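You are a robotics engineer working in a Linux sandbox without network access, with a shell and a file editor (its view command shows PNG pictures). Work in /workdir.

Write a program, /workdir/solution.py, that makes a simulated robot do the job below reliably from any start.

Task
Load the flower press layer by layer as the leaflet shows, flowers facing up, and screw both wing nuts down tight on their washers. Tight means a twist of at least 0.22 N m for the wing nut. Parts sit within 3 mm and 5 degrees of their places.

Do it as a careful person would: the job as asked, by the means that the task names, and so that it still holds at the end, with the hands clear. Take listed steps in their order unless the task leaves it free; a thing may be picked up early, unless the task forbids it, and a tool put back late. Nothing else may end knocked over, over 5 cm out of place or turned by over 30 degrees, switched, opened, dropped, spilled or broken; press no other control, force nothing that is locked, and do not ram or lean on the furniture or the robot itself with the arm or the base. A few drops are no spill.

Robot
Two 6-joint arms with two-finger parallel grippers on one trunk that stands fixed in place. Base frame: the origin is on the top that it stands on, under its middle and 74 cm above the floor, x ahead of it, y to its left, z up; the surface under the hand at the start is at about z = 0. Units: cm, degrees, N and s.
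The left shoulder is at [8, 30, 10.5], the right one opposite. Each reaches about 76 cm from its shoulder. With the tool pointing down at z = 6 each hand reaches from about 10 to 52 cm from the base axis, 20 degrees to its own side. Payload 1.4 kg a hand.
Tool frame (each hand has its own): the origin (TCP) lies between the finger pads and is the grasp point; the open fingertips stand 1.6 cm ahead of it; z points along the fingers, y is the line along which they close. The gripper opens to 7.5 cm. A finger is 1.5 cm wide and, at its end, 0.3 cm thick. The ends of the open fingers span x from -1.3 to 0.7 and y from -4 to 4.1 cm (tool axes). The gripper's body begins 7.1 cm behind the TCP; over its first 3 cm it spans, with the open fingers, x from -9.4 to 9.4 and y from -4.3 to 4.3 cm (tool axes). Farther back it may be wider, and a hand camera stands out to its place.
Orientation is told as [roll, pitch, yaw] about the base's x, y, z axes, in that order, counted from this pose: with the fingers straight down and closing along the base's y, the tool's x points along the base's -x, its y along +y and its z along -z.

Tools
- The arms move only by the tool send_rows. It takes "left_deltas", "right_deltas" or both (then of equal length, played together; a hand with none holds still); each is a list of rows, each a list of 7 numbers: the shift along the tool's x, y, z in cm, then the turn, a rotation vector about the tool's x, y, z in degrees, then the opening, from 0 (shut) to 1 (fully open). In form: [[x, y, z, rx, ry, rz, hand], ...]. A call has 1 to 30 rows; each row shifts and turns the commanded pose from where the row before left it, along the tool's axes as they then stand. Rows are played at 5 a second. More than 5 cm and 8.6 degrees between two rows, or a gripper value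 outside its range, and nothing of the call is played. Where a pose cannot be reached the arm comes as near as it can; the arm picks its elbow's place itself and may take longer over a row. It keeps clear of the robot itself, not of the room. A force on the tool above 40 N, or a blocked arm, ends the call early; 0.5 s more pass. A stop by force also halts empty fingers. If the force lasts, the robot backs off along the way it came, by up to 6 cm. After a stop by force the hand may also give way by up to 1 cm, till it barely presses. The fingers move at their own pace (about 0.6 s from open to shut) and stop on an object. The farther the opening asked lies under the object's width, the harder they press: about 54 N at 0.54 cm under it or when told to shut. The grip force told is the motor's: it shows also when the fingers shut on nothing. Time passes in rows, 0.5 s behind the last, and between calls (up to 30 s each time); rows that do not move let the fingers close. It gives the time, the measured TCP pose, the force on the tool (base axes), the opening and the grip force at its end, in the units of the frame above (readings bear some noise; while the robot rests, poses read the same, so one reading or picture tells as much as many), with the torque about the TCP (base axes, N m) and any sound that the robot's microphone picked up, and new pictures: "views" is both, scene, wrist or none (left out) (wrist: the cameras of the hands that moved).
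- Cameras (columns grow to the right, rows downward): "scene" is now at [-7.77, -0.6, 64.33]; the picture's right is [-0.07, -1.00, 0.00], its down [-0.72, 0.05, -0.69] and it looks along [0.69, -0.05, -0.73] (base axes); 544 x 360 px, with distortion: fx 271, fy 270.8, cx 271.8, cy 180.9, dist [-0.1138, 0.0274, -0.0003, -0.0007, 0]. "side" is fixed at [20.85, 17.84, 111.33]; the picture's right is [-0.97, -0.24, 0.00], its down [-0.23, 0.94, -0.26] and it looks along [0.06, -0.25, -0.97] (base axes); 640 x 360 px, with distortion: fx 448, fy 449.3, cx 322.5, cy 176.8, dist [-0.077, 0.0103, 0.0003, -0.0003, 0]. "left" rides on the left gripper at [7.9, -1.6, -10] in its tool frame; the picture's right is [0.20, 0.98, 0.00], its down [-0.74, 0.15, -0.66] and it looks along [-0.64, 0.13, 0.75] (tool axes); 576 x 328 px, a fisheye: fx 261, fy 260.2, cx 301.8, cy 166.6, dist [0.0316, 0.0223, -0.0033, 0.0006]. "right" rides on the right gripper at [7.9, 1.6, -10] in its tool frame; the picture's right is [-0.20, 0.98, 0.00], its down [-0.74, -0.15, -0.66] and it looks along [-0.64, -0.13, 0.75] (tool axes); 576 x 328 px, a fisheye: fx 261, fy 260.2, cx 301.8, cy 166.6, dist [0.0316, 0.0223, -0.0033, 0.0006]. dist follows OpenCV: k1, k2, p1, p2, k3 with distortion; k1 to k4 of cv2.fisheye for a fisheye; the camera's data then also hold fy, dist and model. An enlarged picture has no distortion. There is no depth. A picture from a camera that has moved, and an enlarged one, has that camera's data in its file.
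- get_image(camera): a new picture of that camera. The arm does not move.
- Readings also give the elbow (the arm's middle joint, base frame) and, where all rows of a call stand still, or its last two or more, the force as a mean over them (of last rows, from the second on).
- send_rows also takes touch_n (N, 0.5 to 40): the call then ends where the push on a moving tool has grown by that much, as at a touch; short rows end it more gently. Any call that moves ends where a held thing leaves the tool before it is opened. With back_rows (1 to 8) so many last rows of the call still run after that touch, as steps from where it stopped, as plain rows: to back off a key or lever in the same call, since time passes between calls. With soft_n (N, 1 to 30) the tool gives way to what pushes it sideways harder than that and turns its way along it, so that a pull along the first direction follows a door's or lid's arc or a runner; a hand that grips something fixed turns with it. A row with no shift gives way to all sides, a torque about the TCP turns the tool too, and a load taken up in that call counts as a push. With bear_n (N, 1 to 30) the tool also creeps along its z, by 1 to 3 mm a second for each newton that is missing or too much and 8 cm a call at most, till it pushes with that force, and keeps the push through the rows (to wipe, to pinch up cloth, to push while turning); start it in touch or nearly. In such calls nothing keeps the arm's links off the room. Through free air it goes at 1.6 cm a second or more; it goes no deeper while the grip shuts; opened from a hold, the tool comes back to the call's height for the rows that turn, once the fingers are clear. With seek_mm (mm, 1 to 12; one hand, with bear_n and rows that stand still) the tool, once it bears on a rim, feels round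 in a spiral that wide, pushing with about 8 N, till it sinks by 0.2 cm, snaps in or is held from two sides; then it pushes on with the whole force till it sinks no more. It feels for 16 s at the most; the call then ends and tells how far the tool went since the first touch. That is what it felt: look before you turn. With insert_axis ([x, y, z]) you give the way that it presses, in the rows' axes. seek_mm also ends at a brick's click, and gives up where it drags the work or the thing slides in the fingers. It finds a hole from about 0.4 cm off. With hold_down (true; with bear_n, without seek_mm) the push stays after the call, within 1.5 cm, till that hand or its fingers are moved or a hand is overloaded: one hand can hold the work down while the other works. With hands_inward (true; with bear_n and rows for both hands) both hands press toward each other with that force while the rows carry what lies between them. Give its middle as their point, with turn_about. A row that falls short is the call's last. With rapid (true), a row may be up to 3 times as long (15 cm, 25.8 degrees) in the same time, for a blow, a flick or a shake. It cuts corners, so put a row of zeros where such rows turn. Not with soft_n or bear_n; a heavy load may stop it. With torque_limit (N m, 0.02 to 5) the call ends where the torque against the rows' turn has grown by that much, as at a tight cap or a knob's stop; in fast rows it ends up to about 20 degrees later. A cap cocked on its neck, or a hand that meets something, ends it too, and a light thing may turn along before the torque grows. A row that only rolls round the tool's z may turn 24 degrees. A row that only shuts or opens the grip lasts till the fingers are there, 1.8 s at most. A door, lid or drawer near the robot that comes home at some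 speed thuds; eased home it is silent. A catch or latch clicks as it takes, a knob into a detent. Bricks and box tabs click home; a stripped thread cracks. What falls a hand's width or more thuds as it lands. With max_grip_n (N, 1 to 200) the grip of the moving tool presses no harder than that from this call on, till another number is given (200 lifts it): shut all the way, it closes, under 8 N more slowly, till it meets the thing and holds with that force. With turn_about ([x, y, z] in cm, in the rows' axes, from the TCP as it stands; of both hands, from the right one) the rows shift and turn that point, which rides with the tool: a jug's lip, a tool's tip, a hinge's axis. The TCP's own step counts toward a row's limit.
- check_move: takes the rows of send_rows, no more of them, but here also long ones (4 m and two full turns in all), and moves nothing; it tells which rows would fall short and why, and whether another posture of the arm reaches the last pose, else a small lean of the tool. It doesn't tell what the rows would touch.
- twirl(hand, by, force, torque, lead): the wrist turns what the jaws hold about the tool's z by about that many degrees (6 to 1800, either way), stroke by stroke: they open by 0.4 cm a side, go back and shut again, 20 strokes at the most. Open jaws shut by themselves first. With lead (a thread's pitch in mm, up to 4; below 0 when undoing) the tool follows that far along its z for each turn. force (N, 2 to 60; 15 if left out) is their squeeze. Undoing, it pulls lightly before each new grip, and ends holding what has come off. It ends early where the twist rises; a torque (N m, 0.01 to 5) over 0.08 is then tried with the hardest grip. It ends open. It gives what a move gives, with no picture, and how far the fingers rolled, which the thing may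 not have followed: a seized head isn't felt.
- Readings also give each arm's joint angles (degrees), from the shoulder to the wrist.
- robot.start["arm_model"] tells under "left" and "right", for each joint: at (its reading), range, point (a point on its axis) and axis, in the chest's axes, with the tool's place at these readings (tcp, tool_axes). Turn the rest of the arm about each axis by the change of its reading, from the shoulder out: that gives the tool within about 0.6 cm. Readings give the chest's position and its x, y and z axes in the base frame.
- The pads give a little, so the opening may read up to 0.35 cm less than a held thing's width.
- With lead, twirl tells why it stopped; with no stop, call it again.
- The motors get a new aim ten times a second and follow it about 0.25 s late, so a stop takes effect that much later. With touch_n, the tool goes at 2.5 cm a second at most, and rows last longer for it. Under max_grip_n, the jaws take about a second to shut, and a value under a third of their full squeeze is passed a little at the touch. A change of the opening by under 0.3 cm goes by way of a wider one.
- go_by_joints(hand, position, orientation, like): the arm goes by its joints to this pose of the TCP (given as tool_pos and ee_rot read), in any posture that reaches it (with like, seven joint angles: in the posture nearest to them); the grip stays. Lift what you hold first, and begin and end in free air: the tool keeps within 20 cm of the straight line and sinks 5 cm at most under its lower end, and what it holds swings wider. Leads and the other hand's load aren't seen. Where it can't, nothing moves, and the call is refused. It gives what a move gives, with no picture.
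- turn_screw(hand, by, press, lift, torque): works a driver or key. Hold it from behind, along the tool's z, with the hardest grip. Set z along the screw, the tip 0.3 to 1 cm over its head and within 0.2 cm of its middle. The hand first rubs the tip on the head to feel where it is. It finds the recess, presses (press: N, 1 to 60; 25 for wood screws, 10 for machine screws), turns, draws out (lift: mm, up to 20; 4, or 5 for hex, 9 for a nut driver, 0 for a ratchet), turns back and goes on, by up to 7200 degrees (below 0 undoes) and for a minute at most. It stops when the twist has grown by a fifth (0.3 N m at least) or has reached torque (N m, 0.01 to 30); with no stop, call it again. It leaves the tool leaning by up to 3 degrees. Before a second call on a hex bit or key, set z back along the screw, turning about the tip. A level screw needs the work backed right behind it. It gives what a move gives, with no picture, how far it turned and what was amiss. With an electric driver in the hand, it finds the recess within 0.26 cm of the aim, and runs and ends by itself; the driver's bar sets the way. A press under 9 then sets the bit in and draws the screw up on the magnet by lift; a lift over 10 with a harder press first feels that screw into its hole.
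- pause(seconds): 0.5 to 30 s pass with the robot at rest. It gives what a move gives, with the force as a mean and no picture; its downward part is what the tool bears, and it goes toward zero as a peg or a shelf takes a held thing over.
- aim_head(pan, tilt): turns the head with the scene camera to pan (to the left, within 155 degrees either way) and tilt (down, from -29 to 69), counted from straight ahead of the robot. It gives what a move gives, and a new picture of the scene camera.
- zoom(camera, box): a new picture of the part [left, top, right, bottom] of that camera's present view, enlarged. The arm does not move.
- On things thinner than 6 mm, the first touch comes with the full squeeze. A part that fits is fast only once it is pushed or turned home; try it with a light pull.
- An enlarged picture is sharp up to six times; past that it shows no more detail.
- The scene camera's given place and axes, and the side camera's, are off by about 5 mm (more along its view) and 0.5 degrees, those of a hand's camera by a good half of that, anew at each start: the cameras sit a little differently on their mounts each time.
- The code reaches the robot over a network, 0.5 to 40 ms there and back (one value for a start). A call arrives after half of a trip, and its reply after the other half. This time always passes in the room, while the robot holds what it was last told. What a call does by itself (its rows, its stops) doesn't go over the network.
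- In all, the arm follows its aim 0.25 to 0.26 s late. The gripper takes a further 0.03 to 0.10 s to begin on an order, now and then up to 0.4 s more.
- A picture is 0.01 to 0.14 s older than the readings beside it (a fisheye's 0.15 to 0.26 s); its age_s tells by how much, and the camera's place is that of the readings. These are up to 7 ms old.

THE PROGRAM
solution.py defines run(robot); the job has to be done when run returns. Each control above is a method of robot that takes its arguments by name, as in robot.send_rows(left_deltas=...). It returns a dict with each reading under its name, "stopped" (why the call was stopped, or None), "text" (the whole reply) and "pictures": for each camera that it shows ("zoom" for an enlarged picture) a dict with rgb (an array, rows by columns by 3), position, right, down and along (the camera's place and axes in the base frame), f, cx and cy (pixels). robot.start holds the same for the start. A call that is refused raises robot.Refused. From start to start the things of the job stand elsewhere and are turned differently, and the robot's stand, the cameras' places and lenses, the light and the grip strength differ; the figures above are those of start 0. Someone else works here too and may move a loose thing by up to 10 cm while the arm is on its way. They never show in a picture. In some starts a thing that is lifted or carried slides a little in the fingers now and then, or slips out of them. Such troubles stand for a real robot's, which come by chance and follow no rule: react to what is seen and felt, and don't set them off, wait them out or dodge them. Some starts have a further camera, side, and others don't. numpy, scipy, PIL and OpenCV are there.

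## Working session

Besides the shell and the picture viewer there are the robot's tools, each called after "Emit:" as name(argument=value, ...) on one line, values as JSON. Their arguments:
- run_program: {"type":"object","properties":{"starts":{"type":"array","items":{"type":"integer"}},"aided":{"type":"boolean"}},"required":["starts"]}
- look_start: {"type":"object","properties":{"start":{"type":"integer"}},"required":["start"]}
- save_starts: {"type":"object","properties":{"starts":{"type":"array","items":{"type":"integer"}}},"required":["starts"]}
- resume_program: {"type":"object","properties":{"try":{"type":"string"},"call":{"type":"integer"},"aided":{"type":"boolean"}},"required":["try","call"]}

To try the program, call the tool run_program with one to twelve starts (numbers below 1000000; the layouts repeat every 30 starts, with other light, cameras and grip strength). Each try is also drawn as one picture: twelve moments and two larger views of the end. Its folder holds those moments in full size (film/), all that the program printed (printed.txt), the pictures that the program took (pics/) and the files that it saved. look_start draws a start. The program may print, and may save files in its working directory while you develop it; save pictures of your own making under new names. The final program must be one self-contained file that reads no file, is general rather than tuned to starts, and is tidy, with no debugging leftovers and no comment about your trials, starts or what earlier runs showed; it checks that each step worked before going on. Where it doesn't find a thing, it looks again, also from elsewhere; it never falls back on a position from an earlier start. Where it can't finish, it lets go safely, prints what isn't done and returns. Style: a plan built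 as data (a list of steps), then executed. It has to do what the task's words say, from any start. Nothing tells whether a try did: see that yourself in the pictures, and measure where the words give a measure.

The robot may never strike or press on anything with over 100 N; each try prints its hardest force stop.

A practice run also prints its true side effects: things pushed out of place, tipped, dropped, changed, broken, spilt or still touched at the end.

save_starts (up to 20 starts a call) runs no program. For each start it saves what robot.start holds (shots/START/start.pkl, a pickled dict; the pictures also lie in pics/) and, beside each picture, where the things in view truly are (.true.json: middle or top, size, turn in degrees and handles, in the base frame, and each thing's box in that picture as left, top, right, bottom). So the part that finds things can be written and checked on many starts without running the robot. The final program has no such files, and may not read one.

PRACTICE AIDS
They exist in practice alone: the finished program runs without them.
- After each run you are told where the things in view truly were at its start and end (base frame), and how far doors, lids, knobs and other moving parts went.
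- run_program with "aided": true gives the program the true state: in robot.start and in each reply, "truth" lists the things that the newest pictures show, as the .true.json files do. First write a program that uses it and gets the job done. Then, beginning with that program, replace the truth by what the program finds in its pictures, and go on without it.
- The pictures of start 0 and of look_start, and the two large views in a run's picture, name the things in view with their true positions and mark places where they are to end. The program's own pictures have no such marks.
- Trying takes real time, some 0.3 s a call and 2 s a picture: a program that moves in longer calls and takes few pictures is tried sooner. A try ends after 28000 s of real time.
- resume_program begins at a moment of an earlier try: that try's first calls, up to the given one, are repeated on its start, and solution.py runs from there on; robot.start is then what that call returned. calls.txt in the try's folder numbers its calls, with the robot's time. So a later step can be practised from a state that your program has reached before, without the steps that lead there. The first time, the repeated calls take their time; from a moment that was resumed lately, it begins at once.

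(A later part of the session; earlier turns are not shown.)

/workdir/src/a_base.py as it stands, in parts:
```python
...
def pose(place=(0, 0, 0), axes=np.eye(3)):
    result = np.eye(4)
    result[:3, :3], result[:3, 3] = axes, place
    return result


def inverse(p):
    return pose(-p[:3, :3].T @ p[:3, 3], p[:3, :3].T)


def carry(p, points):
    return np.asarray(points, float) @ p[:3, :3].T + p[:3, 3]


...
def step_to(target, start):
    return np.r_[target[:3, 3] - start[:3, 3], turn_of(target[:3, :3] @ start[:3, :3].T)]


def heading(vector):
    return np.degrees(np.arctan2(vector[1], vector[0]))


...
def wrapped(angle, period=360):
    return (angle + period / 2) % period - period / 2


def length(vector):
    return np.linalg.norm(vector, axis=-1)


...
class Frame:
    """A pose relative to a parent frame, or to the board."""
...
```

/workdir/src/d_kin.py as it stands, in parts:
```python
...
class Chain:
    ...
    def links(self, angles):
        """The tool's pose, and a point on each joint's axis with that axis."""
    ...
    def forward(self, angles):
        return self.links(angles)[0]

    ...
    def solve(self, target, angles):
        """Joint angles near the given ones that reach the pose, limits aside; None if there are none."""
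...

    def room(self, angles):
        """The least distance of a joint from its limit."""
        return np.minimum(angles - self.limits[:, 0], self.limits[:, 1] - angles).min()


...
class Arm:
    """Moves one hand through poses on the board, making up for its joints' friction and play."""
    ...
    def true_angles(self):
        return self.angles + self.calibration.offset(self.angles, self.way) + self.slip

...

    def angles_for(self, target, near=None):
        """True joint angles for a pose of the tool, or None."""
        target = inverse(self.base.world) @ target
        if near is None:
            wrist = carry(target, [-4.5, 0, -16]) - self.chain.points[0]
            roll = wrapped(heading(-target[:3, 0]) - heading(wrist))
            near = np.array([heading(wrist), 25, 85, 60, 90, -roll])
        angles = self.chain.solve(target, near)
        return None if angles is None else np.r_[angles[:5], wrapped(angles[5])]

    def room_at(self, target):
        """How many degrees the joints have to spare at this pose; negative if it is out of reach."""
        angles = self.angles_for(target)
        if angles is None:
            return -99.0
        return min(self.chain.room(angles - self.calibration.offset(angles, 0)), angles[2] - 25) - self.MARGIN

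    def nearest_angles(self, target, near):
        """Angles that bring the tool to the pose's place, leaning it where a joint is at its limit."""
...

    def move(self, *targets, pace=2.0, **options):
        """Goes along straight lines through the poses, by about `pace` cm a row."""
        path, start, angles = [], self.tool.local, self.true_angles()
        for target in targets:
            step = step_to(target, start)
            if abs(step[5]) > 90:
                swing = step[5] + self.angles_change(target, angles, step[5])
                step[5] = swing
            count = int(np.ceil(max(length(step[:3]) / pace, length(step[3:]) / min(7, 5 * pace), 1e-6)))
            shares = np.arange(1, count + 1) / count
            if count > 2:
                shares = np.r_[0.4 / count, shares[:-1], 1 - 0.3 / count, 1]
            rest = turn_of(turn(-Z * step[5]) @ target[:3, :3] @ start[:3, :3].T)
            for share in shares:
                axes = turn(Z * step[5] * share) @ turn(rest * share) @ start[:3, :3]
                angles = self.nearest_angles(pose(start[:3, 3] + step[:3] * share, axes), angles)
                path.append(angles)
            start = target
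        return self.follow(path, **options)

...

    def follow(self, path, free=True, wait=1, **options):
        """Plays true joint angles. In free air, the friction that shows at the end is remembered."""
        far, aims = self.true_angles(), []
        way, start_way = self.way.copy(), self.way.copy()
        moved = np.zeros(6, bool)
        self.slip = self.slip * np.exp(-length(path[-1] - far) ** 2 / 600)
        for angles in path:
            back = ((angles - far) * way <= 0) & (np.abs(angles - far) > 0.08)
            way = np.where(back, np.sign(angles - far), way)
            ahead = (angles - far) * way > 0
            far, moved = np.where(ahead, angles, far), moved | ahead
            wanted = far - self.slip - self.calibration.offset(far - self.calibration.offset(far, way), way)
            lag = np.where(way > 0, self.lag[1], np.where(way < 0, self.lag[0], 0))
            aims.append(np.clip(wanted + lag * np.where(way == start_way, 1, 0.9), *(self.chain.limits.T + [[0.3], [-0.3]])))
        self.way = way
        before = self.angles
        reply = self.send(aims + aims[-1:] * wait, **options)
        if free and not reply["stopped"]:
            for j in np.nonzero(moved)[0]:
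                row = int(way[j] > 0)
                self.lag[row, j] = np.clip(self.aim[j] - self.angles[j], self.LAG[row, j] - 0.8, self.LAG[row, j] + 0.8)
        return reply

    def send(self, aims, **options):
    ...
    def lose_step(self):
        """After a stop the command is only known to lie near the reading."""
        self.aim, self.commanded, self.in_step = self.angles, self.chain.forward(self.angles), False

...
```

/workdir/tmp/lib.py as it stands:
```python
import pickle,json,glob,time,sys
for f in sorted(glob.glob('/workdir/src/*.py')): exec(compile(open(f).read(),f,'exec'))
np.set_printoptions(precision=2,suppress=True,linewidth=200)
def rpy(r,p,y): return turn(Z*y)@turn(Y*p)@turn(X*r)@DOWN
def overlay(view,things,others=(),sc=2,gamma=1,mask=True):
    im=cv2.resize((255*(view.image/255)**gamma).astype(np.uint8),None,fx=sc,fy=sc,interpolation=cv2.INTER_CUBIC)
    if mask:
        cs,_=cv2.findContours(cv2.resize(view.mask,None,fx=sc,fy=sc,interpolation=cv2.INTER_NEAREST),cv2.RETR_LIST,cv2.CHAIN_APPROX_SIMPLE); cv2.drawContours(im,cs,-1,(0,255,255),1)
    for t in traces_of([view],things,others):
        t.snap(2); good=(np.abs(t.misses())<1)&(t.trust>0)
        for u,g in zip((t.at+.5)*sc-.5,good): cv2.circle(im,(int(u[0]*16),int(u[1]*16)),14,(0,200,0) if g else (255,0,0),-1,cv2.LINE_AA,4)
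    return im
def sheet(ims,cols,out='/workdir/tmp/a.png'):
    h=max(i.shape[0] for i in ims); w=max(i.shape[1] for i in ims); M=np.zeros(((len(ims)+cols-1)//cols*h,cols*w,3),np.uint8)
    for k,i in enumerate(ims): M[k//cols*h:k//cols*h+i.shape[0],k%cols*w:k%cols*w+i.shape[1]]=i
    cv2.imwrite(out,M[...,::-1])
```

```bash
cd /workdir; python3 - <<'E'
s=open('src/d_kin.py').read()
a=s.index('    def angles_for('); b=s.index('    def room_at(')
s=s[:a]+'''    def angles_for(self, target):
        """True joint angles for a pose of the tool with the elbow up, limits aside; None if there are none."""
        target = inverse(self.base.world) @ target
        angles = self.chain.solve(target, self.chain.guess(target))
        return None if angles is None else np.r_[angles[:5], wrapped(angles[5])]

'''+s[b:]
a=s.index('    def move('); b=s.index('    def follow(')
s=s[:a]+'''    def path(self, targets, pace):
        """True joint angles along straight lines through the poses, about `pace` cm apart."""
        path, start, angles = [], self.tool.local, self.true_angles()
        for target in targets:
            first, last = angles, self.angles_for(target)
            last = self.nearest_angles(target, first if last is None else last)
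            shift = target[:3, 3] - start[:3, 3]
            swing = max(np.abs(last - first)[[0, 5]].max(), length(step_to(target, start)[3:]))
            count = int(np.ceil(max(length(shift) / pace, swing / min(7, 5 * pace), 1e-6)))
            shares = np.arange(1, count + 1) / count
            if count > 2:
                shares = np.r_[0.4 / count, shares[:-1], 1 - 0.3 / count, 1]
            for share in shares:
                axes = (self.base.world @ self.chain.forward(first + (last - first) * share))[:3, :3]
                angles = self.nearest_angles(pose(start[:3, 3] + shift * share, axes), angles)
                path.append(angles)
            start = target
        return path

    def move(self, *targets, pace=2.0, **options):
        return self.follow(self.path(targets, pace), **options)

'''+s[b:]
s=s.replace('''    def room(self, angles):''','''    def guess(self, target):
        """A posture with the elbow up that faces the pose and is rolled like it."""
        wrist = carry(target, [-4.5, 0, -16]) - self.points[0]
        angles = np.array([heading(wrist) * np.sign(self.axes[0, 2]), 25, 85, 65, 90, 0])
        tool, _, axes = self.links(angles)
        angles[5] = wrapped(heading(target[:3, 1]) - heading(tool[:3, 1])) * np.sign(axes[5, 2])
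        return angles

    def room(self, angles):''')
s=s.replace('''        reply = self.send(aims + aims[-1:] * wait, **options)
        if free and not reply["stopped"]:
''','''        reply = self.send(aims + aims[-1:] * wait, **options)
        if free and np.abs(self.aim - self.angles).max() > 3.5:
            print("ASTRAY", self.aim - self.angles, reply["text"][:100], reply["text"][-400:])
            self.lose_step()
        elif free and not reply["stopped"]:
''').replace("        before = self.angles\n","")
open('src/d_kin.py','w').write(s)
E
cat >> tmp/m1.py <<'E'
  a=Arm(rb,'right',Frame(pose(-c))); a.LAG=a.LAG*0; a.lag*=0; s=-1; n=np.array([13.3,-16.6,.6])-c
  for yaw,lean,h in((-s*100,0,4),(-s*40,0,4),(s*10,0,4),(-s*90,25,4.5),(-s*90,-20,5)):
    t=tool(n+[0,0,h+.5],yaw,lean); print(yaw,lean,a.room_at(t),a.angles_for(t),t[:3,2]); a.move(t); print(step_to(t,a.tool.local),a.angles)
  print(rb.start['arm_model']['left']['axis'],rb.start['arm_model']['left']['range'])
E
python3 tmp/m1.py
```

```text
-100 0 19.693042424406627 [ 59.38  15.    99.19  65.81  90.   -40.62] [ 0.  0. -1.]
[ 0. -0.  0.  0.  0. -0.] [ 59.63  15.03  99.16  65.75  90.12 -40.72]
-40 0 19.009093503828524 [52.21 17.32 96.18 66.49 90.   12.22] [ 0.  0. -1.]
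[ 0.02 -0.03 -0.01 -0.06 -0.05  0.  ] [51.96 17.3  96.21 66.63 90.12 12.32]
10 0 20.260699273028777 [ 47.    12.79 101.97  65.24  90.    57.01] [ 0.  0. -1.]
[ 0. -0.  0. -0. -0.  0.] [ 46.75  12.76 102.    65.18  90.12  57.11]
-90 25 40.604297659978364 [ 50.32  -2.54 117.9   44.9   74.34 -36.93] [ 0.   -0.42 -0.91]
[ 0.  0.  0.  0.  0. -0.] [ 50.57  -2.57 117.93  44.84  74.23 -37.03]
-90 -20 -1.1850980155623887 [ 62.53  32.21  79.    86.69  99.08 -26.03] [-0.    0.34 -0.94]
[-0.    0.    0.    0.9   0.53  0.22] [ 62.85  31.22  80.11  85.56  99.29 -26.06]
100 0 24.65751200299787 [ 69.76 -16.34 135.49  60.84  90.   -30.23] [ 0.  0. -1.]
[ 0.  0.  0. -0.  0. -0.] [ 70.01 -16.37 135.52  60.78  90.12 -30.13]
40 0 25.036034910011416 [ 56.66 -15.06 134.59  60.46  90.    16.67] [ 0.  0. -1.]
[-0. -0. -0.  0. -0.  0.] [ 56.41 -15.09 134.62  60.52  90.12  16.77]
-10 0 23.17689911892279 [ 47.35 -20.65 138.33  62.32  90.    57.35] [ 0.  0. -1.]
[-0.  0.  0. -0. -0. -0.] [ 47.1  -20.68 138.36  62.38  90.12  57.45]
90 25 25.673914314583243 [ 54.81 -40.56 146.83  52.87  75.9  -32.58] [ 0.    0.42 -0.91]
[ 0. -0.  0. -0.  0.  0.] [ 55.06 -40.59 146.86  52.81  75.78 -32.68]
90 -20 12.581283864850718 [ 72.55   3.15 123.07  72.92  95.89 -16.45] [-0.   -0.34 -0.94]
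[-0.  0. -0.  0.  0.  0.] [ 72.8    3.18 123.04  72.98  96.01 -16.35]
[[0.0, 0.0, -1.0], [0.0105, 0.9999, 0.0], [0.0, 0.0, 0.0], [0.0105, 0.9999, 0.0], [0.0105, 0.9999, 0.0], [0.9999, -0.0105, -0.0065], [0.0066, 0.0169, 0.9998]] [[-148.0, 173.0], [-88.0, 118.0], [0.0, 0.0], [2.0, 175.0], [-88.0, 88.0], [2.0, 178.0], [-118.0, 118.0]]
```

```bash
cd /workdir && ls . src dev tmp runs && wc -l src/* dev/* && cat src/a_base.py src/b_shapes.py
```

```text
.:
dev
pics
runs
shots
solution.py
src
start0
tmp

dev:
core0.py
e1.py
e2.py
e3.py
e4.py
e5.py
vis0.py

runs:
003_start0
004_start0
005_start1
005_start5
005_start6
006_start1
006_start5
007_start1
007_start5
007_start6
008_start1
008_start19
008_start7

src:
a_base.py
b_shapes.py
c_vision.py
d_kin.py

tmp:
a.png
b.png
c1.py
c2.py
camfit.pkl
f0.py
f1.py
f2.py
g1.py
g2.py
g3.py
j1.py
j2.py
j3.py
k1.py
l.py
leaf.py
left.png
lib.py
m0.png
m1.png
m1.py
m2.png
m3.png
mont.py
pnp.pkl
pnp2.pkl
right.png
sum.py
sum2.py
  111 src/a_base.py
  116 src/b_shapes.py
  188 src/c_vision.py
  280 src/d_kin.py
   55 dev/core0.py
   22 dev/e1.py
   30 dev/e2.py
   41 dev/e3.py
   21 dev/e4.py
   41 dev/e5.py
   62 dev/vis0.py
  967 total
"""Loads the flower press as its leaflet shows and screws both wing nuts tight.

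Lengths are in cm and angles in degrees. The working frame is the drawing board's: its origin is
on the table under the press, its y axis runs along the press. Poses are 4 x 4 matrices.
"""
import itertools

import cv2
import numpy as np
from scipy import ndimage

X, Y, Z = np.eye(3)
DOWN = np.diag([-1.0, 1.0, -1.0])


class Trouble(Exception):
    """A step did not work out."""


# ---------------------------------------------------------------- poses

def turn(vector):
    return cv2.Rodrigues(np.radians(np.asarray(vector, float)))[0]


def turn_of(matrix):
    sine = (matrix - matrix.T)[[2, 0, 1], [1, 2, 0]] / 2
    cosine = (np.trace(matrix) - 1) / 2
    if cosine < -0.9:
        return np.degrees(cv2.Rodrigues(np.ascontiguousarray(matrix))[0].ravel())
    size = np.linalg.norm(sine) + 1e-15
    return np.degrees(sine / size * np.arctan2(size, cosine))


def squared(matrix):
    u, _, v = np.linalg.svd(np.asarray(matrix, float))
    return u @ v


def pose(place=(0, 0, 0), axes=np.eye(3)):
    result = np.eye(4)
    result[:3, :3], result[:3, 3] = axes, place
    return result


def inverse(p):
    return pose(-p[:3, :3].T @ p[:3, 3], p[:3, :3].T)


def carry(p, points):
    return np.asarray(points, float) @ p[:3, :3].T + p[:3, 3]


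def nudged(p, step):
    """The pose shifted by step[:3] and turned about its own origin by step[3:]."""
    return pose(p[:3, 3] + step[:3], turn(step[3:6]) @ p[:3, :3])


def shifted(p, shift):
    return pose(p[:3, 3] + shift, p[:3, :3])


def step_to(target, start):
    return np.r_[target[:3, 3] - start[:3, 3], turn_of(target[:3, :3] @ start[:3, :3].T)]


def heading(vector):
    return np.degrees(np.arctan2(vector[1], vector[0]))


def slope(p):
    """The angle between the pose's z axis and the vertical."""
    return np.degrees(np.arccos(np.clip(p[2, 2], -1, 1)))


def wrapped(angle, period=360):
    return (angle + period / 2) % period - period / 2


def length(vector):
    return np.linalg.norm(vector, axis=-1)


def unit(vector):
    return vector / (length(vector)[..., None] + 1e-12)


def grid(*spans):
    """All combinations of values, each span given as (reach, step) or as 0."""
    values = [np.arange(-round(s[0] / s[1]), round(s[0] / s[1]) + 1) * s[1] if s else [0.0] for s in spans]
    return np.array(list(itertools.product(*values)))


class Frame:
    """A pose relative to a parent frame, or to the board."""

    def __init__(self, local, parent=None):
        self.local, self.parent = local, parent

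    @property
    def world(self):
        return self.local if self.parent is None else self.parent.world @ self.local

    @property
    def place(self):
        return self.world[:3, 3]

    def attach(self, parent):
        self.local = self.world if parent is None else inverse(parent.world) @ self.world
        self.parent = parent


# ---------------------------------------------------------------- shapes of the things

def line(start, end, spacing=0.3, trim=0.12):
    """Points along an edge, and the step from each to the next."""
    start, end = np.array(start, float), np.array(end, float)
    span = length(end - start)
    count = max(2, int(span / spacing))
    share = np.linspace(trim / span, 1 - trim / span, count)[:, None]
    return start + share * (end - start), np.tile((end - start) / count, (count, 1))


def ring(middle, radius, count=20):
    angle = np.arange(count) * 2 * np.pi / count
    out = np.c_[np.cos(angle), np.sin(angle), 0 * angle]
    return middle + radius * out, np.cross(Z, out) * radius * 2 * np.pi / count


def joined(pieces):
    return np.vstack([p[0] for p in pieces]), np.vstack([p[1] for p in pieces])


def corners(low, high):
    return np.array(list(itertools.product(*zip(low, high))), float)


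class Shape:
    """Boxes, upright posts (x, y, radius, foot, top) and level rims (x, y, z, radius)."""

    def __init__(self, boxes=(), posts=(), rims=()):
        self.blocks = [np.array(box, float) for box in boxes]
        self.posts, self.rims = posts, rims
        self.edges = []
        for box, along, i, j in itertools.product(self.blocks, range(3), (0, 1), (0, 1)):
            first, second = (along + 1) % 3, (along + 2) % 3
            ends = box.copy()
            ends[:, first], ends[:, second] = box[i, first], box[j, second]
            faces = [(first, 2 * i - 1, box[i, first]), (second, 2 * j - 1, box[j, second])]
            self.edges.append((faces, line(*ends)))

    def outline(self, eye):
        pieces = [points for faces, points in self.edges
                  if any(sign * (eye[axis] - level) > 0 for axis, sign, level in faces)]
        for x, y, radius, foot, top in self.posts:
            side = unit(np.cross(Z, eye - [x, y, 0])) * radius
            pieces += [line([x, y, foot] + s * side, [x, y, top] + s * side, 0.15, 0.05) for s in (-1, 1)]
        pieces += [ring(np.array(rim[:3]), rim[3], 16 if rim[3] < 0.6 else 40) for rim in self.rims]
        return joined(pieces)

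    def hides(self, points, eye):
        boxes = np.array(self.blocks)[:, :, None]
        rays = eye - points + 1e-9
        a, b = (boxes[:, 0] + 0.02 - points) / rays, (boxes[:, 1] - 0.02 - points) / rays
        enter, leave = np.minimum(a, b).max(2), np.maximum(a, b).min(2)
        return ((leave > enter) & (leave > 0) & (enter < 1)).any(0)


class Thing(Frame):
    def __init__(self, kind, shape, local, parent=None):
        super().__init__(local, parent)
        self.kind, self.shape = kind, shape


BOARD_TOP, RAIL_TOP, BASE_TOP, BOLT_TOP, PEG_TOP = 1.8, 2.6, 3.8, 8.5, 2.75
BOARD_BOX = np.array([[-19.5, -38, 0], [13.5, 38, BOARD_TOP]])
HALF_WIDTH, HALF_LENGTH, BOLT_Y = 2.6, 8.8, 7.3
WASHER_RADIUS, WASHER_THICKNESS = 1.1, 0.25


def board_shape():
    boxes = [BOARD_BOX]
    for s in (-1, 1):
        boxes.append(np.sort([[2.68 * s, -7.48, BOARD_TOP], [3.48 * s, 7.48, 2.7]], 0))
        boxes.append(np.sort([[-1.56, 8.88 * s, BOARD_TOP], [1.56, 9.68 * s, 2.7]], 0))
        for y in (20.3 * s, 30.7 * s):
            boxes.append([[-18.3, y - 0.38, BOARD_TOP], [12.4 if s > 0 else 4.1, y + 0.38, RAIL_TOP]])
    return Shape(boxes, [(-11, y, 0.27, BOARD_TOP, PEG_TOP - 0.15) for y in (-9, 9)])


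def press_shape():
    return Shape([[[-HALF_WIDTH, -HALF_LENGTH, BOARD_TOP], [HALF_WIDTH, HALF_LENGTH, BASE_TOP]]],
                 [(0, y, 0.29, BASE_TOP, BOLT_TOP - 0.15) for y in (-BOLT_Y, BOLT_Y)])


def strip_shape(thickness):
    half = np.array([HALF_WIDTH, HALF_LENGTH, thickness / 2])
    return Shape([[-half, half]], rims=[(0, y, half[2], 0.4) for y in (-BOLT_Y, BOLT_Y)])


class Fingers:
    """The silhouette of the fingers in the tool's axes, as the hand's camera sees it."""
    blocks = ()
    TIP = 1.55

    def __init__(self, gap):
        self.gap = gap

    def outline(self, eye):
        pieces = []
        for s in (-1, 1):
            tip, knee, root, front, back, heel = self.placed(s, [
                (0.62, 0.26, 1.48), (0.68, 0.71, -1.29), (0.69, 2.3, -5.1),
                (0.62, 0, 1.48), (-0.7, 0, 1.48), (-4.36, 0.13, -3)])
            pieces += [line(tip, knee, 0.15, 0.3), line(knee, root, 0.2, 0.4), line(tip, front, 0.08, 0.09),
                       line(front, back, 0.2, 0.25), line(back, heel, 0.25, 0.5)]
        return joined(pieces)

    def placed(self, side, points):
        return (np.array(points, float) + [0, self.gap / 2, 0]) * [1, side, 1]

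    def hulls(self):
        levels = [(self.TIP, -0.7, 0.28), (-1.3, -3.0, 0.72), (-5.8, -6.6, 2.65), (-7.1, -7.6, 2.7)]
        slices = [corners((back, 0, z), (0.7, thick, z)) for z, back, thick in levels]
        body = [corners((-9.4, y, -10), (1.0, y + 3.5, -6.9)) for y in (-7, -3.5, 0, 3.5)]
        return [self.placed(s, np.vstack(pair)) for s in (-1, 1) for pair in zip(slices, slices[1:])] + body
```

```bash
cd /workdir && cat src/c_vision.py src/d_kin.py
```

```text
# ---------------------------------------------------------------- pictures and model fitting

def camera_pose(picture):
    axes = np.array([picture["right"], picture["down"], picture["along"]], float).T
    return pose(picture["position"], squared(axes))


class View:
    """A picture, the frame of its camera, and a mask of what the robot hides in it."""

    def __init__(self, picture, frame):
        self.frame = frame
        self.image = picture["rgb"].astype(np.float32)
        self.size = np.array(self.image.shape[1::-1])
        self.focal = np.array([picture["f"], picture.get("fy", picture["f"])])
        self.centre = np.array([picture["cx"], picture["cy"]])
        self.model, self.dist = picture.get("model"), picture.get("dist")
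        self.mask = np.zeros(self.image.shape[:2], np.uint8)
        self.maps = {}

    def project(self, points):
        """Pixels of points that are given in the camera's axes."""
        k, side = self.dist, points[..., :2]
        if self.model == "fisheye":
            radius = length(side) + 1e-9
            angle = np.minimum(np.arctan2(radius, points[..., 2]), 1.7)
            a = angle * angle
            flat = side * (angle * (1 + a * (k[0] + a * (k[1] + a * (k[2] + a * k[3])))) / radius)[..., None]
        else:
            flat = side / np.maximum(points[..., 2:], 0.1)
            if k is not None:
                x, y = flat[..., 0], flat[..., 1]
                a = np.minimum(x * x + y * y, 4)
                gain = 1 + a * (k[0] + a * (k[1] + a * k[4]))
                flat = np.stack([x * gain + 2 * k[2] * x * y + k[3] * (a + 2 * x * x),
                                 y * gain + 2 * k[3] * x * y + k[2] * (a + 2 * y * y)], -1)
        return flat * self.focal + self.centre

    def pixels(self, points, frame=None):
        to_camera = inverse(self.frame.world)
        return self.project(carry(to_camera if frame is None else to_camera @ frame.world, points))

    def sample(self, pixels, image=None):
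        image = self.image if image is None else image
        where = np.clip(pixels, -1, 4000).reshape(len(pixels), -1, 2).astype(np.float32)
        values = cv2.remap(image, where, None, cv2.INTER_LINEAR, borderMode=cv2.BORDER_REPLICATE)
        return values.reshape(*pixels.shape[:-1], -1)

    def shows(self, pixels):
        inside = np.all((pixels > 3) & (pixels < self.size - 4), -1)
        at = np.clip(pixels, 0, self.size - 1).astype(int)
        return inside & (self.mask[at[..., 1], at[..., 0]] == 0)

    def hide(self, points, frame=None, margin=2):
        """Masks the convex hull of the points."""
        hull = cv2.convexHull(np.clip(self.pixels(points, frame), -9000, 9000).astype(np.int32))
        cv2.fillConvexPoly(self.mask, hull, 1)
        cv2.polylines(self.mask, [hull], True, 1, 2 * margin)

    def edge_maps(self, blur):
        """Capped edge strength across each of eight directions."""
        if blur not in self.maps:
            smooth = cv2.GaussianBlur(self.image, (0, 0), 1.0)
            gx, gy = cv2.Sobel(smooth, -1, 1, 0) / 8, cv2.Sobel(smooth, -1, 0, 1) / 8
            xx, xy, yy = (gx * gx).sum(2), (gx * gy).sum(2), (gy * gy).sum(2)
            maps = []
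            for a in np.arange(8) * np.pi / 8:
                c, s = np.float32(np.cos(a)), np.float32(np.sin(a))
                across = np.sqrt(np.abs(c * c * xx + 2 * c * s * xy + s * s * yy))
                along = np.sqrt(np.abs(s * s * xx - 2 * c * s * xy + c * c * yy))
                strength = np.clip((across - along) / 12, 0, 1)
                strength[self.mask > 0] = 0.1
                maps.append(cv2.GaussianBlur(strength, (0, 0), blur))
            self.maps[blur] = np.array(maps)
        return self.maps[blur]


class Trace:
    """The stretches of a thing's outline that a view should show."""

    def __init__(self, view, thing, others):
        self.view, self.thing = view, thing
        eye = view.frame.place
        points, steps = thing.shape.outline(carry(inverse(thing.world), eye))
        at = view.pixels(points, thing)
        seen = view.shows(at)
        for other in others:
            if other.shape.blocks and seen.any():
                into = inverse(other.world)
                seen[seen] = ~other.shape.hides(carry(into @ thing.world, points[seen]), carry(into, eye))
        self.points, self.at = points[seen], at[seen]
        along = (view.pixels(self.points + 0.05 * steps[seen], thing) - self.at) * 20
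        self.weight = np.minimum(length(along) / 3, 1)
        self.along = unit(along)
        self.normal = self.along[:, ::-1] * [-1, 1]

    def snap(self, reach):
        """Finds, across the outline, the clearest edge within so many pixels."""
        offsets = np.arange(-reach - 3, reach + 3.01, 0.5)
        lines = (self.at[:, None, None] + offsets[:, None, None] * self.normal[:, None, None]
                 + np.array([-1.0, 0, 1.0])[:, None] * self.along[:, None, None])
        profile = self.view.sample(lines).mean(2)
        strength = length(ndimage.gaussian_filter1d(profile, 1.6, axis=1, order=1)) * 2
        peak = np.zeros(strength.shape, bool)
        peak[:, 1:-1] = (strength[:, 1:-1] >= strength[:, :-2]) & (strength[:, 1:-1] > strength[:, 2:])
        worth = peak * np.sqrt(strength) * np.exp(-0.5 * (offsets / reach) ** 2) * (np.abs(offsets) <= reach)
        best, row = np.clip(worth.argmax(1), 1, len(offsets) - 2), np.arange(len(self.at))
        before, top, after = (strength[row, best + i] for i in (-1, 0, 1))
        offset = offsets[best] + 0.5 * np.clip(0.5 * (before - after) / (before - 2 * top + after - 1e-9), -1, 1)
        self.edge = self.at + offset[:, None] * self.normal
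        self.trust = self.weight * np.clip(top / 3 - 1, 0, 1) * (np.abs(offset) <= reach) * self.view.shows(self.edge)

    def misses(self):
        return ((self.view.pixels(self.points, self.thing) - self.edge) * self.normal).sum(1)


def traces_of(views, things, others):
    traces = [Trace(view, thing, others) for view in views for thing in things]
    return [trace for trace in traces if len(trace.points) > 2]


def search(views, things, frame, steps, others=(), blur=1.5):
    """Moves the frame by that one of the steps which lays the outlines best on edges."""
    traces, start = traces_of(views, things, others), frame.local
    scores = np.zeros(len(steps))
    for trace in traces:
        stride = max(1, len(trace.points) * len(steps) // 400000, int(0.7 / trace.weight.mean()))
        trace.points, trace.weight = trace.points[::stride], trace.weight[::stride] * stride
        trace.bin = np.round(np.arctan2(*trace.normal[::stride].T[::-1]) / (np.pi / 8)).astype(int) % 8
    candidates = [nudged(start, step) for step in steps]
    placed = {}
    for used in {t.thing for t in traces} | {t.view.frame for t in traces}:
        worlds = []
        for frame.local in candidates if depends(used, frame) else [start]:
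            worlds.append(used.world)
        placed[used] = np.array(worlds)
    for trace in traces:
        into = np.linalg.inv(placed[trace.view.frame]) @ placed[trace.thing]
        at = trace.view.project(trace.points @ into[:, :3, :3].transpose(0, 2, 1) + into[:, None, :3, 3])
        at = np.clip(np.rint(at), 0, trace.view.size - 1).astype(int)
        scores += trace.view.edge_maps(blur)[trace.bin, at[..., 1], at[..., 0]] @ trace.weight
    frame.local = candidates[int(scores.argmax())] if traces else start
    return scores.max() / (sum(trace.weight.sum() for trace in traces) + 1e-9)


def depends(frame, ancestor):
    return frame is not None and (frame is ancestor or depends(frame.parent, ancestor))


def fit(views, things, free, others=(), reaches=(6, 4, 3, 2, 2), expected=None):
    """Adjusts the free frames, {frame: spreads}, until the outlines lie on edges.

    Returns, for each thing, the share of its outline that lies on an edge and how much of it shows.
    """
    expected = {frame: frame.local for frame in free} | (expected or {})
    spread = np.concatenate([np.asarray(s, float) for s in free.values()]) + 1e-4
    traces = []
    for reach in reaches:
        traces = traces_of(views, things, others)
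        if not traces:
            break
        for trace in traces:
            trace.snap(reach)
        misses = [trace.misses() for trace in traces]
        columns = []
        for frame in free:
            start = frame.local
            moved = [depends(t.thing, frame) != depends(t.view.frame, frame) for t in traces]
            for axis in np.eye(6):
                frame.local = nudged(start, 1e-3 * axis)
                columns.append(np.concatenate([(t.misses() - miss) * 1e3 if moves else 0 * miss
                                               for t, miss, moves in zip(traces, misses, moved)]))
            frame.local = start
        jacobian, miss = np.array(columns).T, np.concatenate(misses)
        trust = np.concatenate([trace.trust for trace in traces])
        off = np.concatenate([step_to(frame.local, expected[frame]) for frame in free])
        step = np.zeros(len(off))
        for scale in reach * np.array([0.6, 0.45, 0.3, 0.25, 0.25]):
            weight = trust / (1 + ((miss + jacobian @ step) / scale) ** 2) / (1 + scale ** 2)
            normal = jacobian.T @ (jacobian * weight[:, None]) + np.diag(spread ** -2)
            step = -np.linalg.solve(normal, jacobian.T @ (weight * miss) + off / spread ** 2)
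        for frame, part in zip(free, step.reshape(-1, 6)):
            frame.local = nudged(frame.local, part)
    shown = {thing: sum(t.weight.sum() for t in traces if t.thing is thing) for thing in things}
    met = {thing: sum(t.trust @ (np.abs(t.misses()) < 1) for t in traces if t.thing is thing) for thing in things}
    return {thing: (met[thing] / (shown[thing] + 1e-9), shown[thing]) for thing in things}


# ---------------------------------------------------------------- arms

JOINTS = [0, 1, 3, 4, 5, 6]


def read_pose(reply, side):
    roll, pitch, yaw = reply[side + "_ee_rot"]
    return pose(reply[side + "_tool_pos"], turn(Z * yaw) @ turn(Y * pitch) @ turn(X * roll) @ DOWN)


class Chain:
    """The arm's kinematics in the robot's base frame."""

    def __init__(self, model, chest):
        self.home, self.limits = np.array(model["at"])[JOINTS], np.array(model["range"])[JOINTS]
        self.points, self.axes = np.array(model["point"])[JOINTS] + chest, unit(np.array(model["axis"])[JOINTS])
        self.tool = pose(np.array(model["tcp"]) + chest, squared(np.array(model["tool_axes"]).T))

    def links(self, angles):
        """The tool's pose, and a point on each joint's axis with that axis."""
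        rotation, shift, points, axes = np.eye(3), np.zeros(3), [], []
        for axis, point, angle in zip(self.axes, self.points, angles - self.home):
            points.append(rotation @ point + shift)
            axes.append(rotation @ axis)
            rotation = rotation @ turn(axis * angle)
            shift = points[-1] - rotation @ point
        return pose(shift, rotation) @ self.tool, np.array(points), np.array(axes)

    def forward(self, angles):
        return self.links(angles)[0]

    def jacobian(self, angles):
        tool, points, axes = self.links(angles)
        return tool, np.vstack([np.radians(np.cross(axes, tool[:3, 3] - points)).T, axes.T])

    def solve(self, target, angles):
        """Joint angles near the given ones that reach the pose, limits aside; None if there are none."""
        for _ in range(30):
            tool, jacobian = self.jacobian(angles)
            miss = step_to(target, tool)
            if np.abs(miss).max() < 1e-3:
                return angles
            step = np.linalg.solve(jacobian.T @ jacobian + 1e-4 * np.eye(6), jacobian.T @ miss)
            angles = angles + step * min(1, 25 / np.abs(step).max())
        return None

    def guess(self, target):
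        """A posture with the elbow up that faces the pose and is rolled like it."""
        wrist = carry(target, [-4.5, 0, -16]) - self.points[0]
        angles = np.array([heading(wrist) * np.sign(self.axes[0, 2]), 25, 85, 65, 90, 0])
        tool, _, axes = self.links(angles)
        angles[5] = wrapped(heading(target[:3, 1]) - heading(tool[:3, 1])) * np.sign(axes[5, 2])
        return angles

    def room(self, angles):
        """The least distance of a joint from its limit."""
        return np.minimum(angles - self.limits[:, 0], self.limits[:, 1] - angles).min()


class Calibration:
    """Learns from the hand camera's fixes how far the true joint angles lie from those read."""
    PLAY = np.array([0.25, 0.03, 0.03, 0.06, 0.12, 0.1])

    def __init__(self):
        self.angles, self.ways, self.errors, self.gains = (np.zeros((0, 6)) for _ in range(4))

    def likeness(self, angles, way):
        apart = ((angles - self.angles) * [1, 1, 1, 1, 1, 0.4]) ** 2
        smooth = 9 + 0.5 * np.exp(-apart.sum(1) / 5000) + 0.03 * np.exp(-apart.sum(1) / 300)
        return smooth[:, None] + (0.5 * self.PLAY) ** 2 * way * self.ways

    def add(self, angles, way, true_angles):
        self.angles, self.ways = np.vstack([self.angles, angles]), np.vstack([self.ways, way])
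        self.errors = np.vstack([self.errors, true_angles - angles + self.PLAY * way])
        likeness = np.array([self.likeness(a, w) for a, w in zip(self.angles, self.ways)])
        noise = 0.01 * np.eye(len(self.angles))
        self.gains = np.array([np.linalg.solve(likeness[..., j] + noise, self.errors[:, j]) for j in range(6)]).T

    def offset(self, angles, way):
        return (self.likeness(angles, way) * self.gains).sum(0) - self.PLAY * way


class Arm:
    """Moves one hand through poses on the board, making up for its joints' friction and play."""
    LAG = np.array([[-0.5, -1.6, -0.7, -1.0, -0.75, -0.65], [0.45, 1.05, 0.55, 0.7, 0.6, 0.6]])
    MARGIN = 2.5

    def __init__(self, robot, side, base):
        self.robot, self.side, self.base = robot, side, base
        self.sign = 1 if side == "left" else -1
        self.chain = Chain(robot.start["arm_model"][side], np.array(robot.start["chest position"]))
        self.calibration = Calibration()
        self.lag, self.way, self.slip = self.LAG.copy(), np.zeros(6), np.zeros(6)
        self.tool = Frame(pose())
        mount = inverse(read_pose(robot.start, side)) @ camera_pose(robot.start["pictures"][side])
        self.camera = Frame(mount, self.tool)
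        self.opening, self.in_step = 1.0, False
        self.take(robot.start)
        self.aim, self.commanded = self.angles, read_pose(robot.start, side)

    def take(self, reply):
        self.reply, self.gap = reply, reply[self.side + "_finger_gap"]
        rounded = np.array(reply[self.side + "_joint angles"])[JOINTS]
        angles = self.chain.solve(read_pose(reply, self.side), rounded)
        self.angles = rounded if angles is None else angles
        self.tool.local = self.base.world @ self.chain.forward(self.true_angles())

    def true_angles(self):
        return self.angles + self.calibration.offset(self.angles, self.way) + self.slip

    def fix(self, seen, learn):
        """Takes the tool's pose as the camera has measured it."""
        angles = self.chain.solve(inverse(self.base.world) @ seen, self.true_angles())
        if angles is not None:
            if learn:
                self.calibration.add(self.angles, self.way, angles)
            self.slip = angles - self.angles - self.calibration.offset(self.angles, self.way)
        self.tool.local = seen

    def angles_for(self, target):
        """True joint angles for a pose of the tool with the elbow up, limits aside; None if there are none."""
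        target = inverse(self.base.world) @ target
        angles = self.chain.solve(target, self.chain.guess(target))
        return None if angles is None else np.r_[angles[:5], wrapped(angles[5])]

    def room_at(self, target):
        """How many degrees the joints have to spare at this pose; negative if it is out of reach."""
        angles = self.angles_for(target)
        if angles is None:
            return -99.0
        return min(self.chain.room(angles - self.calibration.offset(angles, 0)), angles[2] - 25) - self.MARGIN

    def nearest_angles(self, target, near):
        """Angles that bring the tool to the pose's place, leaning it where a joint is at its limit."""
        target = inverse(self.base.world) @ target
        limits = self.chain.limits + self.calibration.offset(near, 0)[:, None] + [self.MARGIN, -self.MARGIN]
        limits[2, 0] = 15
        angles, weight = near, np.array([1, 1, 1, 0.02, 0.02, 0.02])
        for _ in range(12):
            tool, jacobian = self.chain.jacobian(angles)
            jacobian, miss = jacobian * weight[:, None], step_to(target, tool) * weight
            step = np.linalg.lstsq(jacobian, miss, rcond=None)[0]
            stuck = (angles + step < limits[:, 0]) | (angles + step > limits[:, 1])
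            if stuck.any():
                step = np.clip(angles + step, *limits.T) - angles
                step[~stuck] += np.linalg.lstsq(jacobian[:, ~stuck], miss - jacobian @ step, rcond=None)[0]
            angles = np.clip(angles + step * min(1, 10 / (np.abs(step).max() + 1e-9)), *limits.T)
            if np.abs(step).max() < 1e-3:
                break
        if length(self.chain.forward(angles)[:3, 3] - target[:3, 3]) > 1:
            raise Trouble(f"the {self.side} arm cannot reach far enough")
        return angles

    def path(self, targets, pace):
        """True joint angles along straight lines through the poses, about `pace` cm apart."""
        path, start, angles = [], self.tool.local, self.true_angles()
        for target in targets:
            first, last = angles, self.angles_for(target)
            last = self.nearest_angles(target, first if last is None else last)
            shift = target[:3, 3] - start[:3, 3]
            swing = max(np.abs(last - first)[[0, 5]].max(), length(step_to(target, start)[3:]))
            count = int(np.ceil(max(length(shift) / pace, swing / min(7, 5 * pace), 1e-6)))
            shares = np.arange(1, count + 1) / count
            if count > 2:
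                shares = np.r_[0.4 / count, shares[:-1], 1 - 0.3 / count, 1]
            for share in shares:
                axes = (self.base.world @ self.chain.forward(first + (last - first) * share))[:3, :3]
                angles = self.nearest_angles(pose(start[:3, 3] + shift * share, axes), angles)
                path.append(angles)
            start = target
        return path

    def move(self, *targets, pace=2.0, **options):
        return self.follow(self.path(targets, pace), **options)

    def follow(self, path, free=True, wait=1, **options):
        """Plays true joint angles. In free air, the friction that shows at the end is remembered."""
        far, aims = self.true_angles(), []
        way, start_way = self.way.copy(), self.way.copy()
        moved = np.zeros(6, bool)
        self.slip = self.slip * np.exp(-length(path[-1] - far) ** 2 / 600)
        for angles in path:
            back = ((angles - far) * way <= 0) & (np.abs(angles - far) > 0.08)
            way = np.where(back, np.sign(angles - far), way)
            ahead = (angles - far) * way > 0
            far, moved = np.where(ahead, angles, far), moved | ahead
            wanted = far - self.slip - self.calibration.offset(far - self.calibration.offset(far, way), way)
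            lag = np.where(way > 0, self.lag[1], np.where(way < 0, self.lag[0], 0))
            aims.append(np.clip(wanted + lag * np.where(way == start_way, 1, 0.9), *(self.chain.limits.T + [[0.3], [-0.3]])))
        self.way = way
        reply = self.send(aims + aims[-1:] * wait, **options)
        if free and np.abs(self.aim - self.angles).max() > 3.5:
            print("ASTRAY", self.aim - self.angles, reply["text"][:100], reply["text"][-400:])
            self.lose_step()
        elif free and not reply["stopped"]:
            for j in np.nonzero(moved)[0]:
                row = int(way[j] > 0)
                self.lag[row, j] = np.clip(self.aim[j] - self.angles[j], self.LAG[row, j] - 0.8, self.LAG[row, j] + 0.8)
        return reply

    def send(self, aims, **options):
        rows = []
        for aim in aims:
            whole = inverse(self.commanded) @ self.chain.forward(aim)
            count = int(np.ceil(max(length(whole[:3, 3]) / 4.5, length(turn_of(whole[:3, :3])) / 8.2, 1e-6)))
            for i in range(1, count + 1):
                reached = self.chain.forward(self.aim + (aim - self.aim) * i / count)
                row = inverse(self.commanded) @ reached
                rows.append([*map(float, row[:3, 3]), *map(float, turn_of(row[:3, :3])), self.opening])
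                self.commanded = reached
            self.aim = aim
        for first in range(0, len(rows), 30):
            self.take(self.robot.send_rows(**{self.side + "_deltas": rows[first:first + 30]}, **options))
            if self.reply["stopped"]:
                self.lose_step()
                break
        return self.reply

    def lose_step(self):
        """After a stop the command is only known to lie near the reading."""
        self.aim, self.commanded, self.in_step = self.angles, self.chain.forward(self.angles), False

    def regain_step(self):
        """Makes the commanded pose known again. To be called in free air."""
        if self.in_step:
            return
        aim = np.clip(self.angles, *(self.chain.limits.T + [[0.5], [-0.5]]))
        target = self.chain.forward(aim)
        axes = target[:3, :3] @ DOWN
        angles = np.degrees([np.arctan2(axes[2, 1], axes[2, 2]), -np.arcsin(axes[2, 0]), np.arctan2(axes[1, 0], axes[0, 0])])
        try:
            self.take(self.robot.go_by_joints(hand=self.side, position=target[:3, 3].tolist(), orientation=angles.tolist(),
                                              like=np.insert(aim, 2, 0).tolist()))
        except self.robot.Refused:
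            return
        self.aim, self.commanded, self.in_step = aim, target, True

    def settle(self, target, within=0.12, tries=4):
        """Makes small corrections until the readings put the tool at the pose."""
        for _ in range(tries):
            miss = step_to(target, self.tool.local)
            if length(miss * [1, 1, 0.7, 0.1, 0.1, 0.1]) < within:
                return
            self.move(target)

    def grip(self, gap, force=None):
        """Opens or shuts the fingers to a gap in cm."""
        self.opening = float(np.clip(gap / 7.5, 0, 1))
        self.send([self.aim] * 3, **({} if force is None else {"max_grip_n": force}))

    def view(self, picture=None):
        """A new picture of the hand's camera, with the hand itself masked."""
        view = View(picture or self.robot.get_image(camera=self.side)["pictures"][self.side], self.camera)
        for hull in Fingers(self.gap).hulls():
            view.hide(hull, self.tool, max(2, int(view.focal[0] / 130)))
        return view

    def close_view(self, point, half):
        """An enlarged picture of the hand's camera around a point."""
        whole = View(self.robot.start["pictures"][self.side], self.camera)
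        box = np.clip(whole.pixels(point), half, whole.size - half) + [[-half], [half]]
        return self.view(self.robot.zoom(camera=self.side, box=box.ravel().astype(int).tolist())["pictures"]["zoom"])

    def hulls(self):
        """Convex lumps, as points on the board, that together enclose the arm."""
        _, joints, _ = self.chain.links(self.true_angles())
        joints = list(carry(self.base.world, joints[[0, 1, 2, 3]])) + [carry(self.tool.local, [-4.5, 0, z]) for z in (-18, -11)]
        ball = 4.6 * unit(grid((1, 1), (1, 1), (1, 1)))
        lumps = [np.vstack([a + ball, b + ball]) for a, b in zip(joints, joints[1:])]
        hand = Fingers(self.gap).hulls() + [corners((0, -3.5, -15), (9.6, 3.5, -8))]
        return lumps + [carry(self.tool.local, hull) for hull in hand]

    def find_mount(self):
        """Measures where the camera sits on the hand from how it sees the open fingers."""
        view, fingers = View(self.robot.start["pictures"][self.side], self.camera), Thing("fingers", Fingers(self.gap), pose(), self.tool)
        expected = {self.camera: self.camera.local}
        search([view], [fingers], self.camera, grid((0.9, 0.1), (0.7, 0.1), 0, 0, 0, 0))
        return fit([view], [fingers], {self.camera: [0.3] * 3 + [0.2] * 3}, reaches=(6, 5, 4, 3, 2, 2), expected=expected)[fingers][0]
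```

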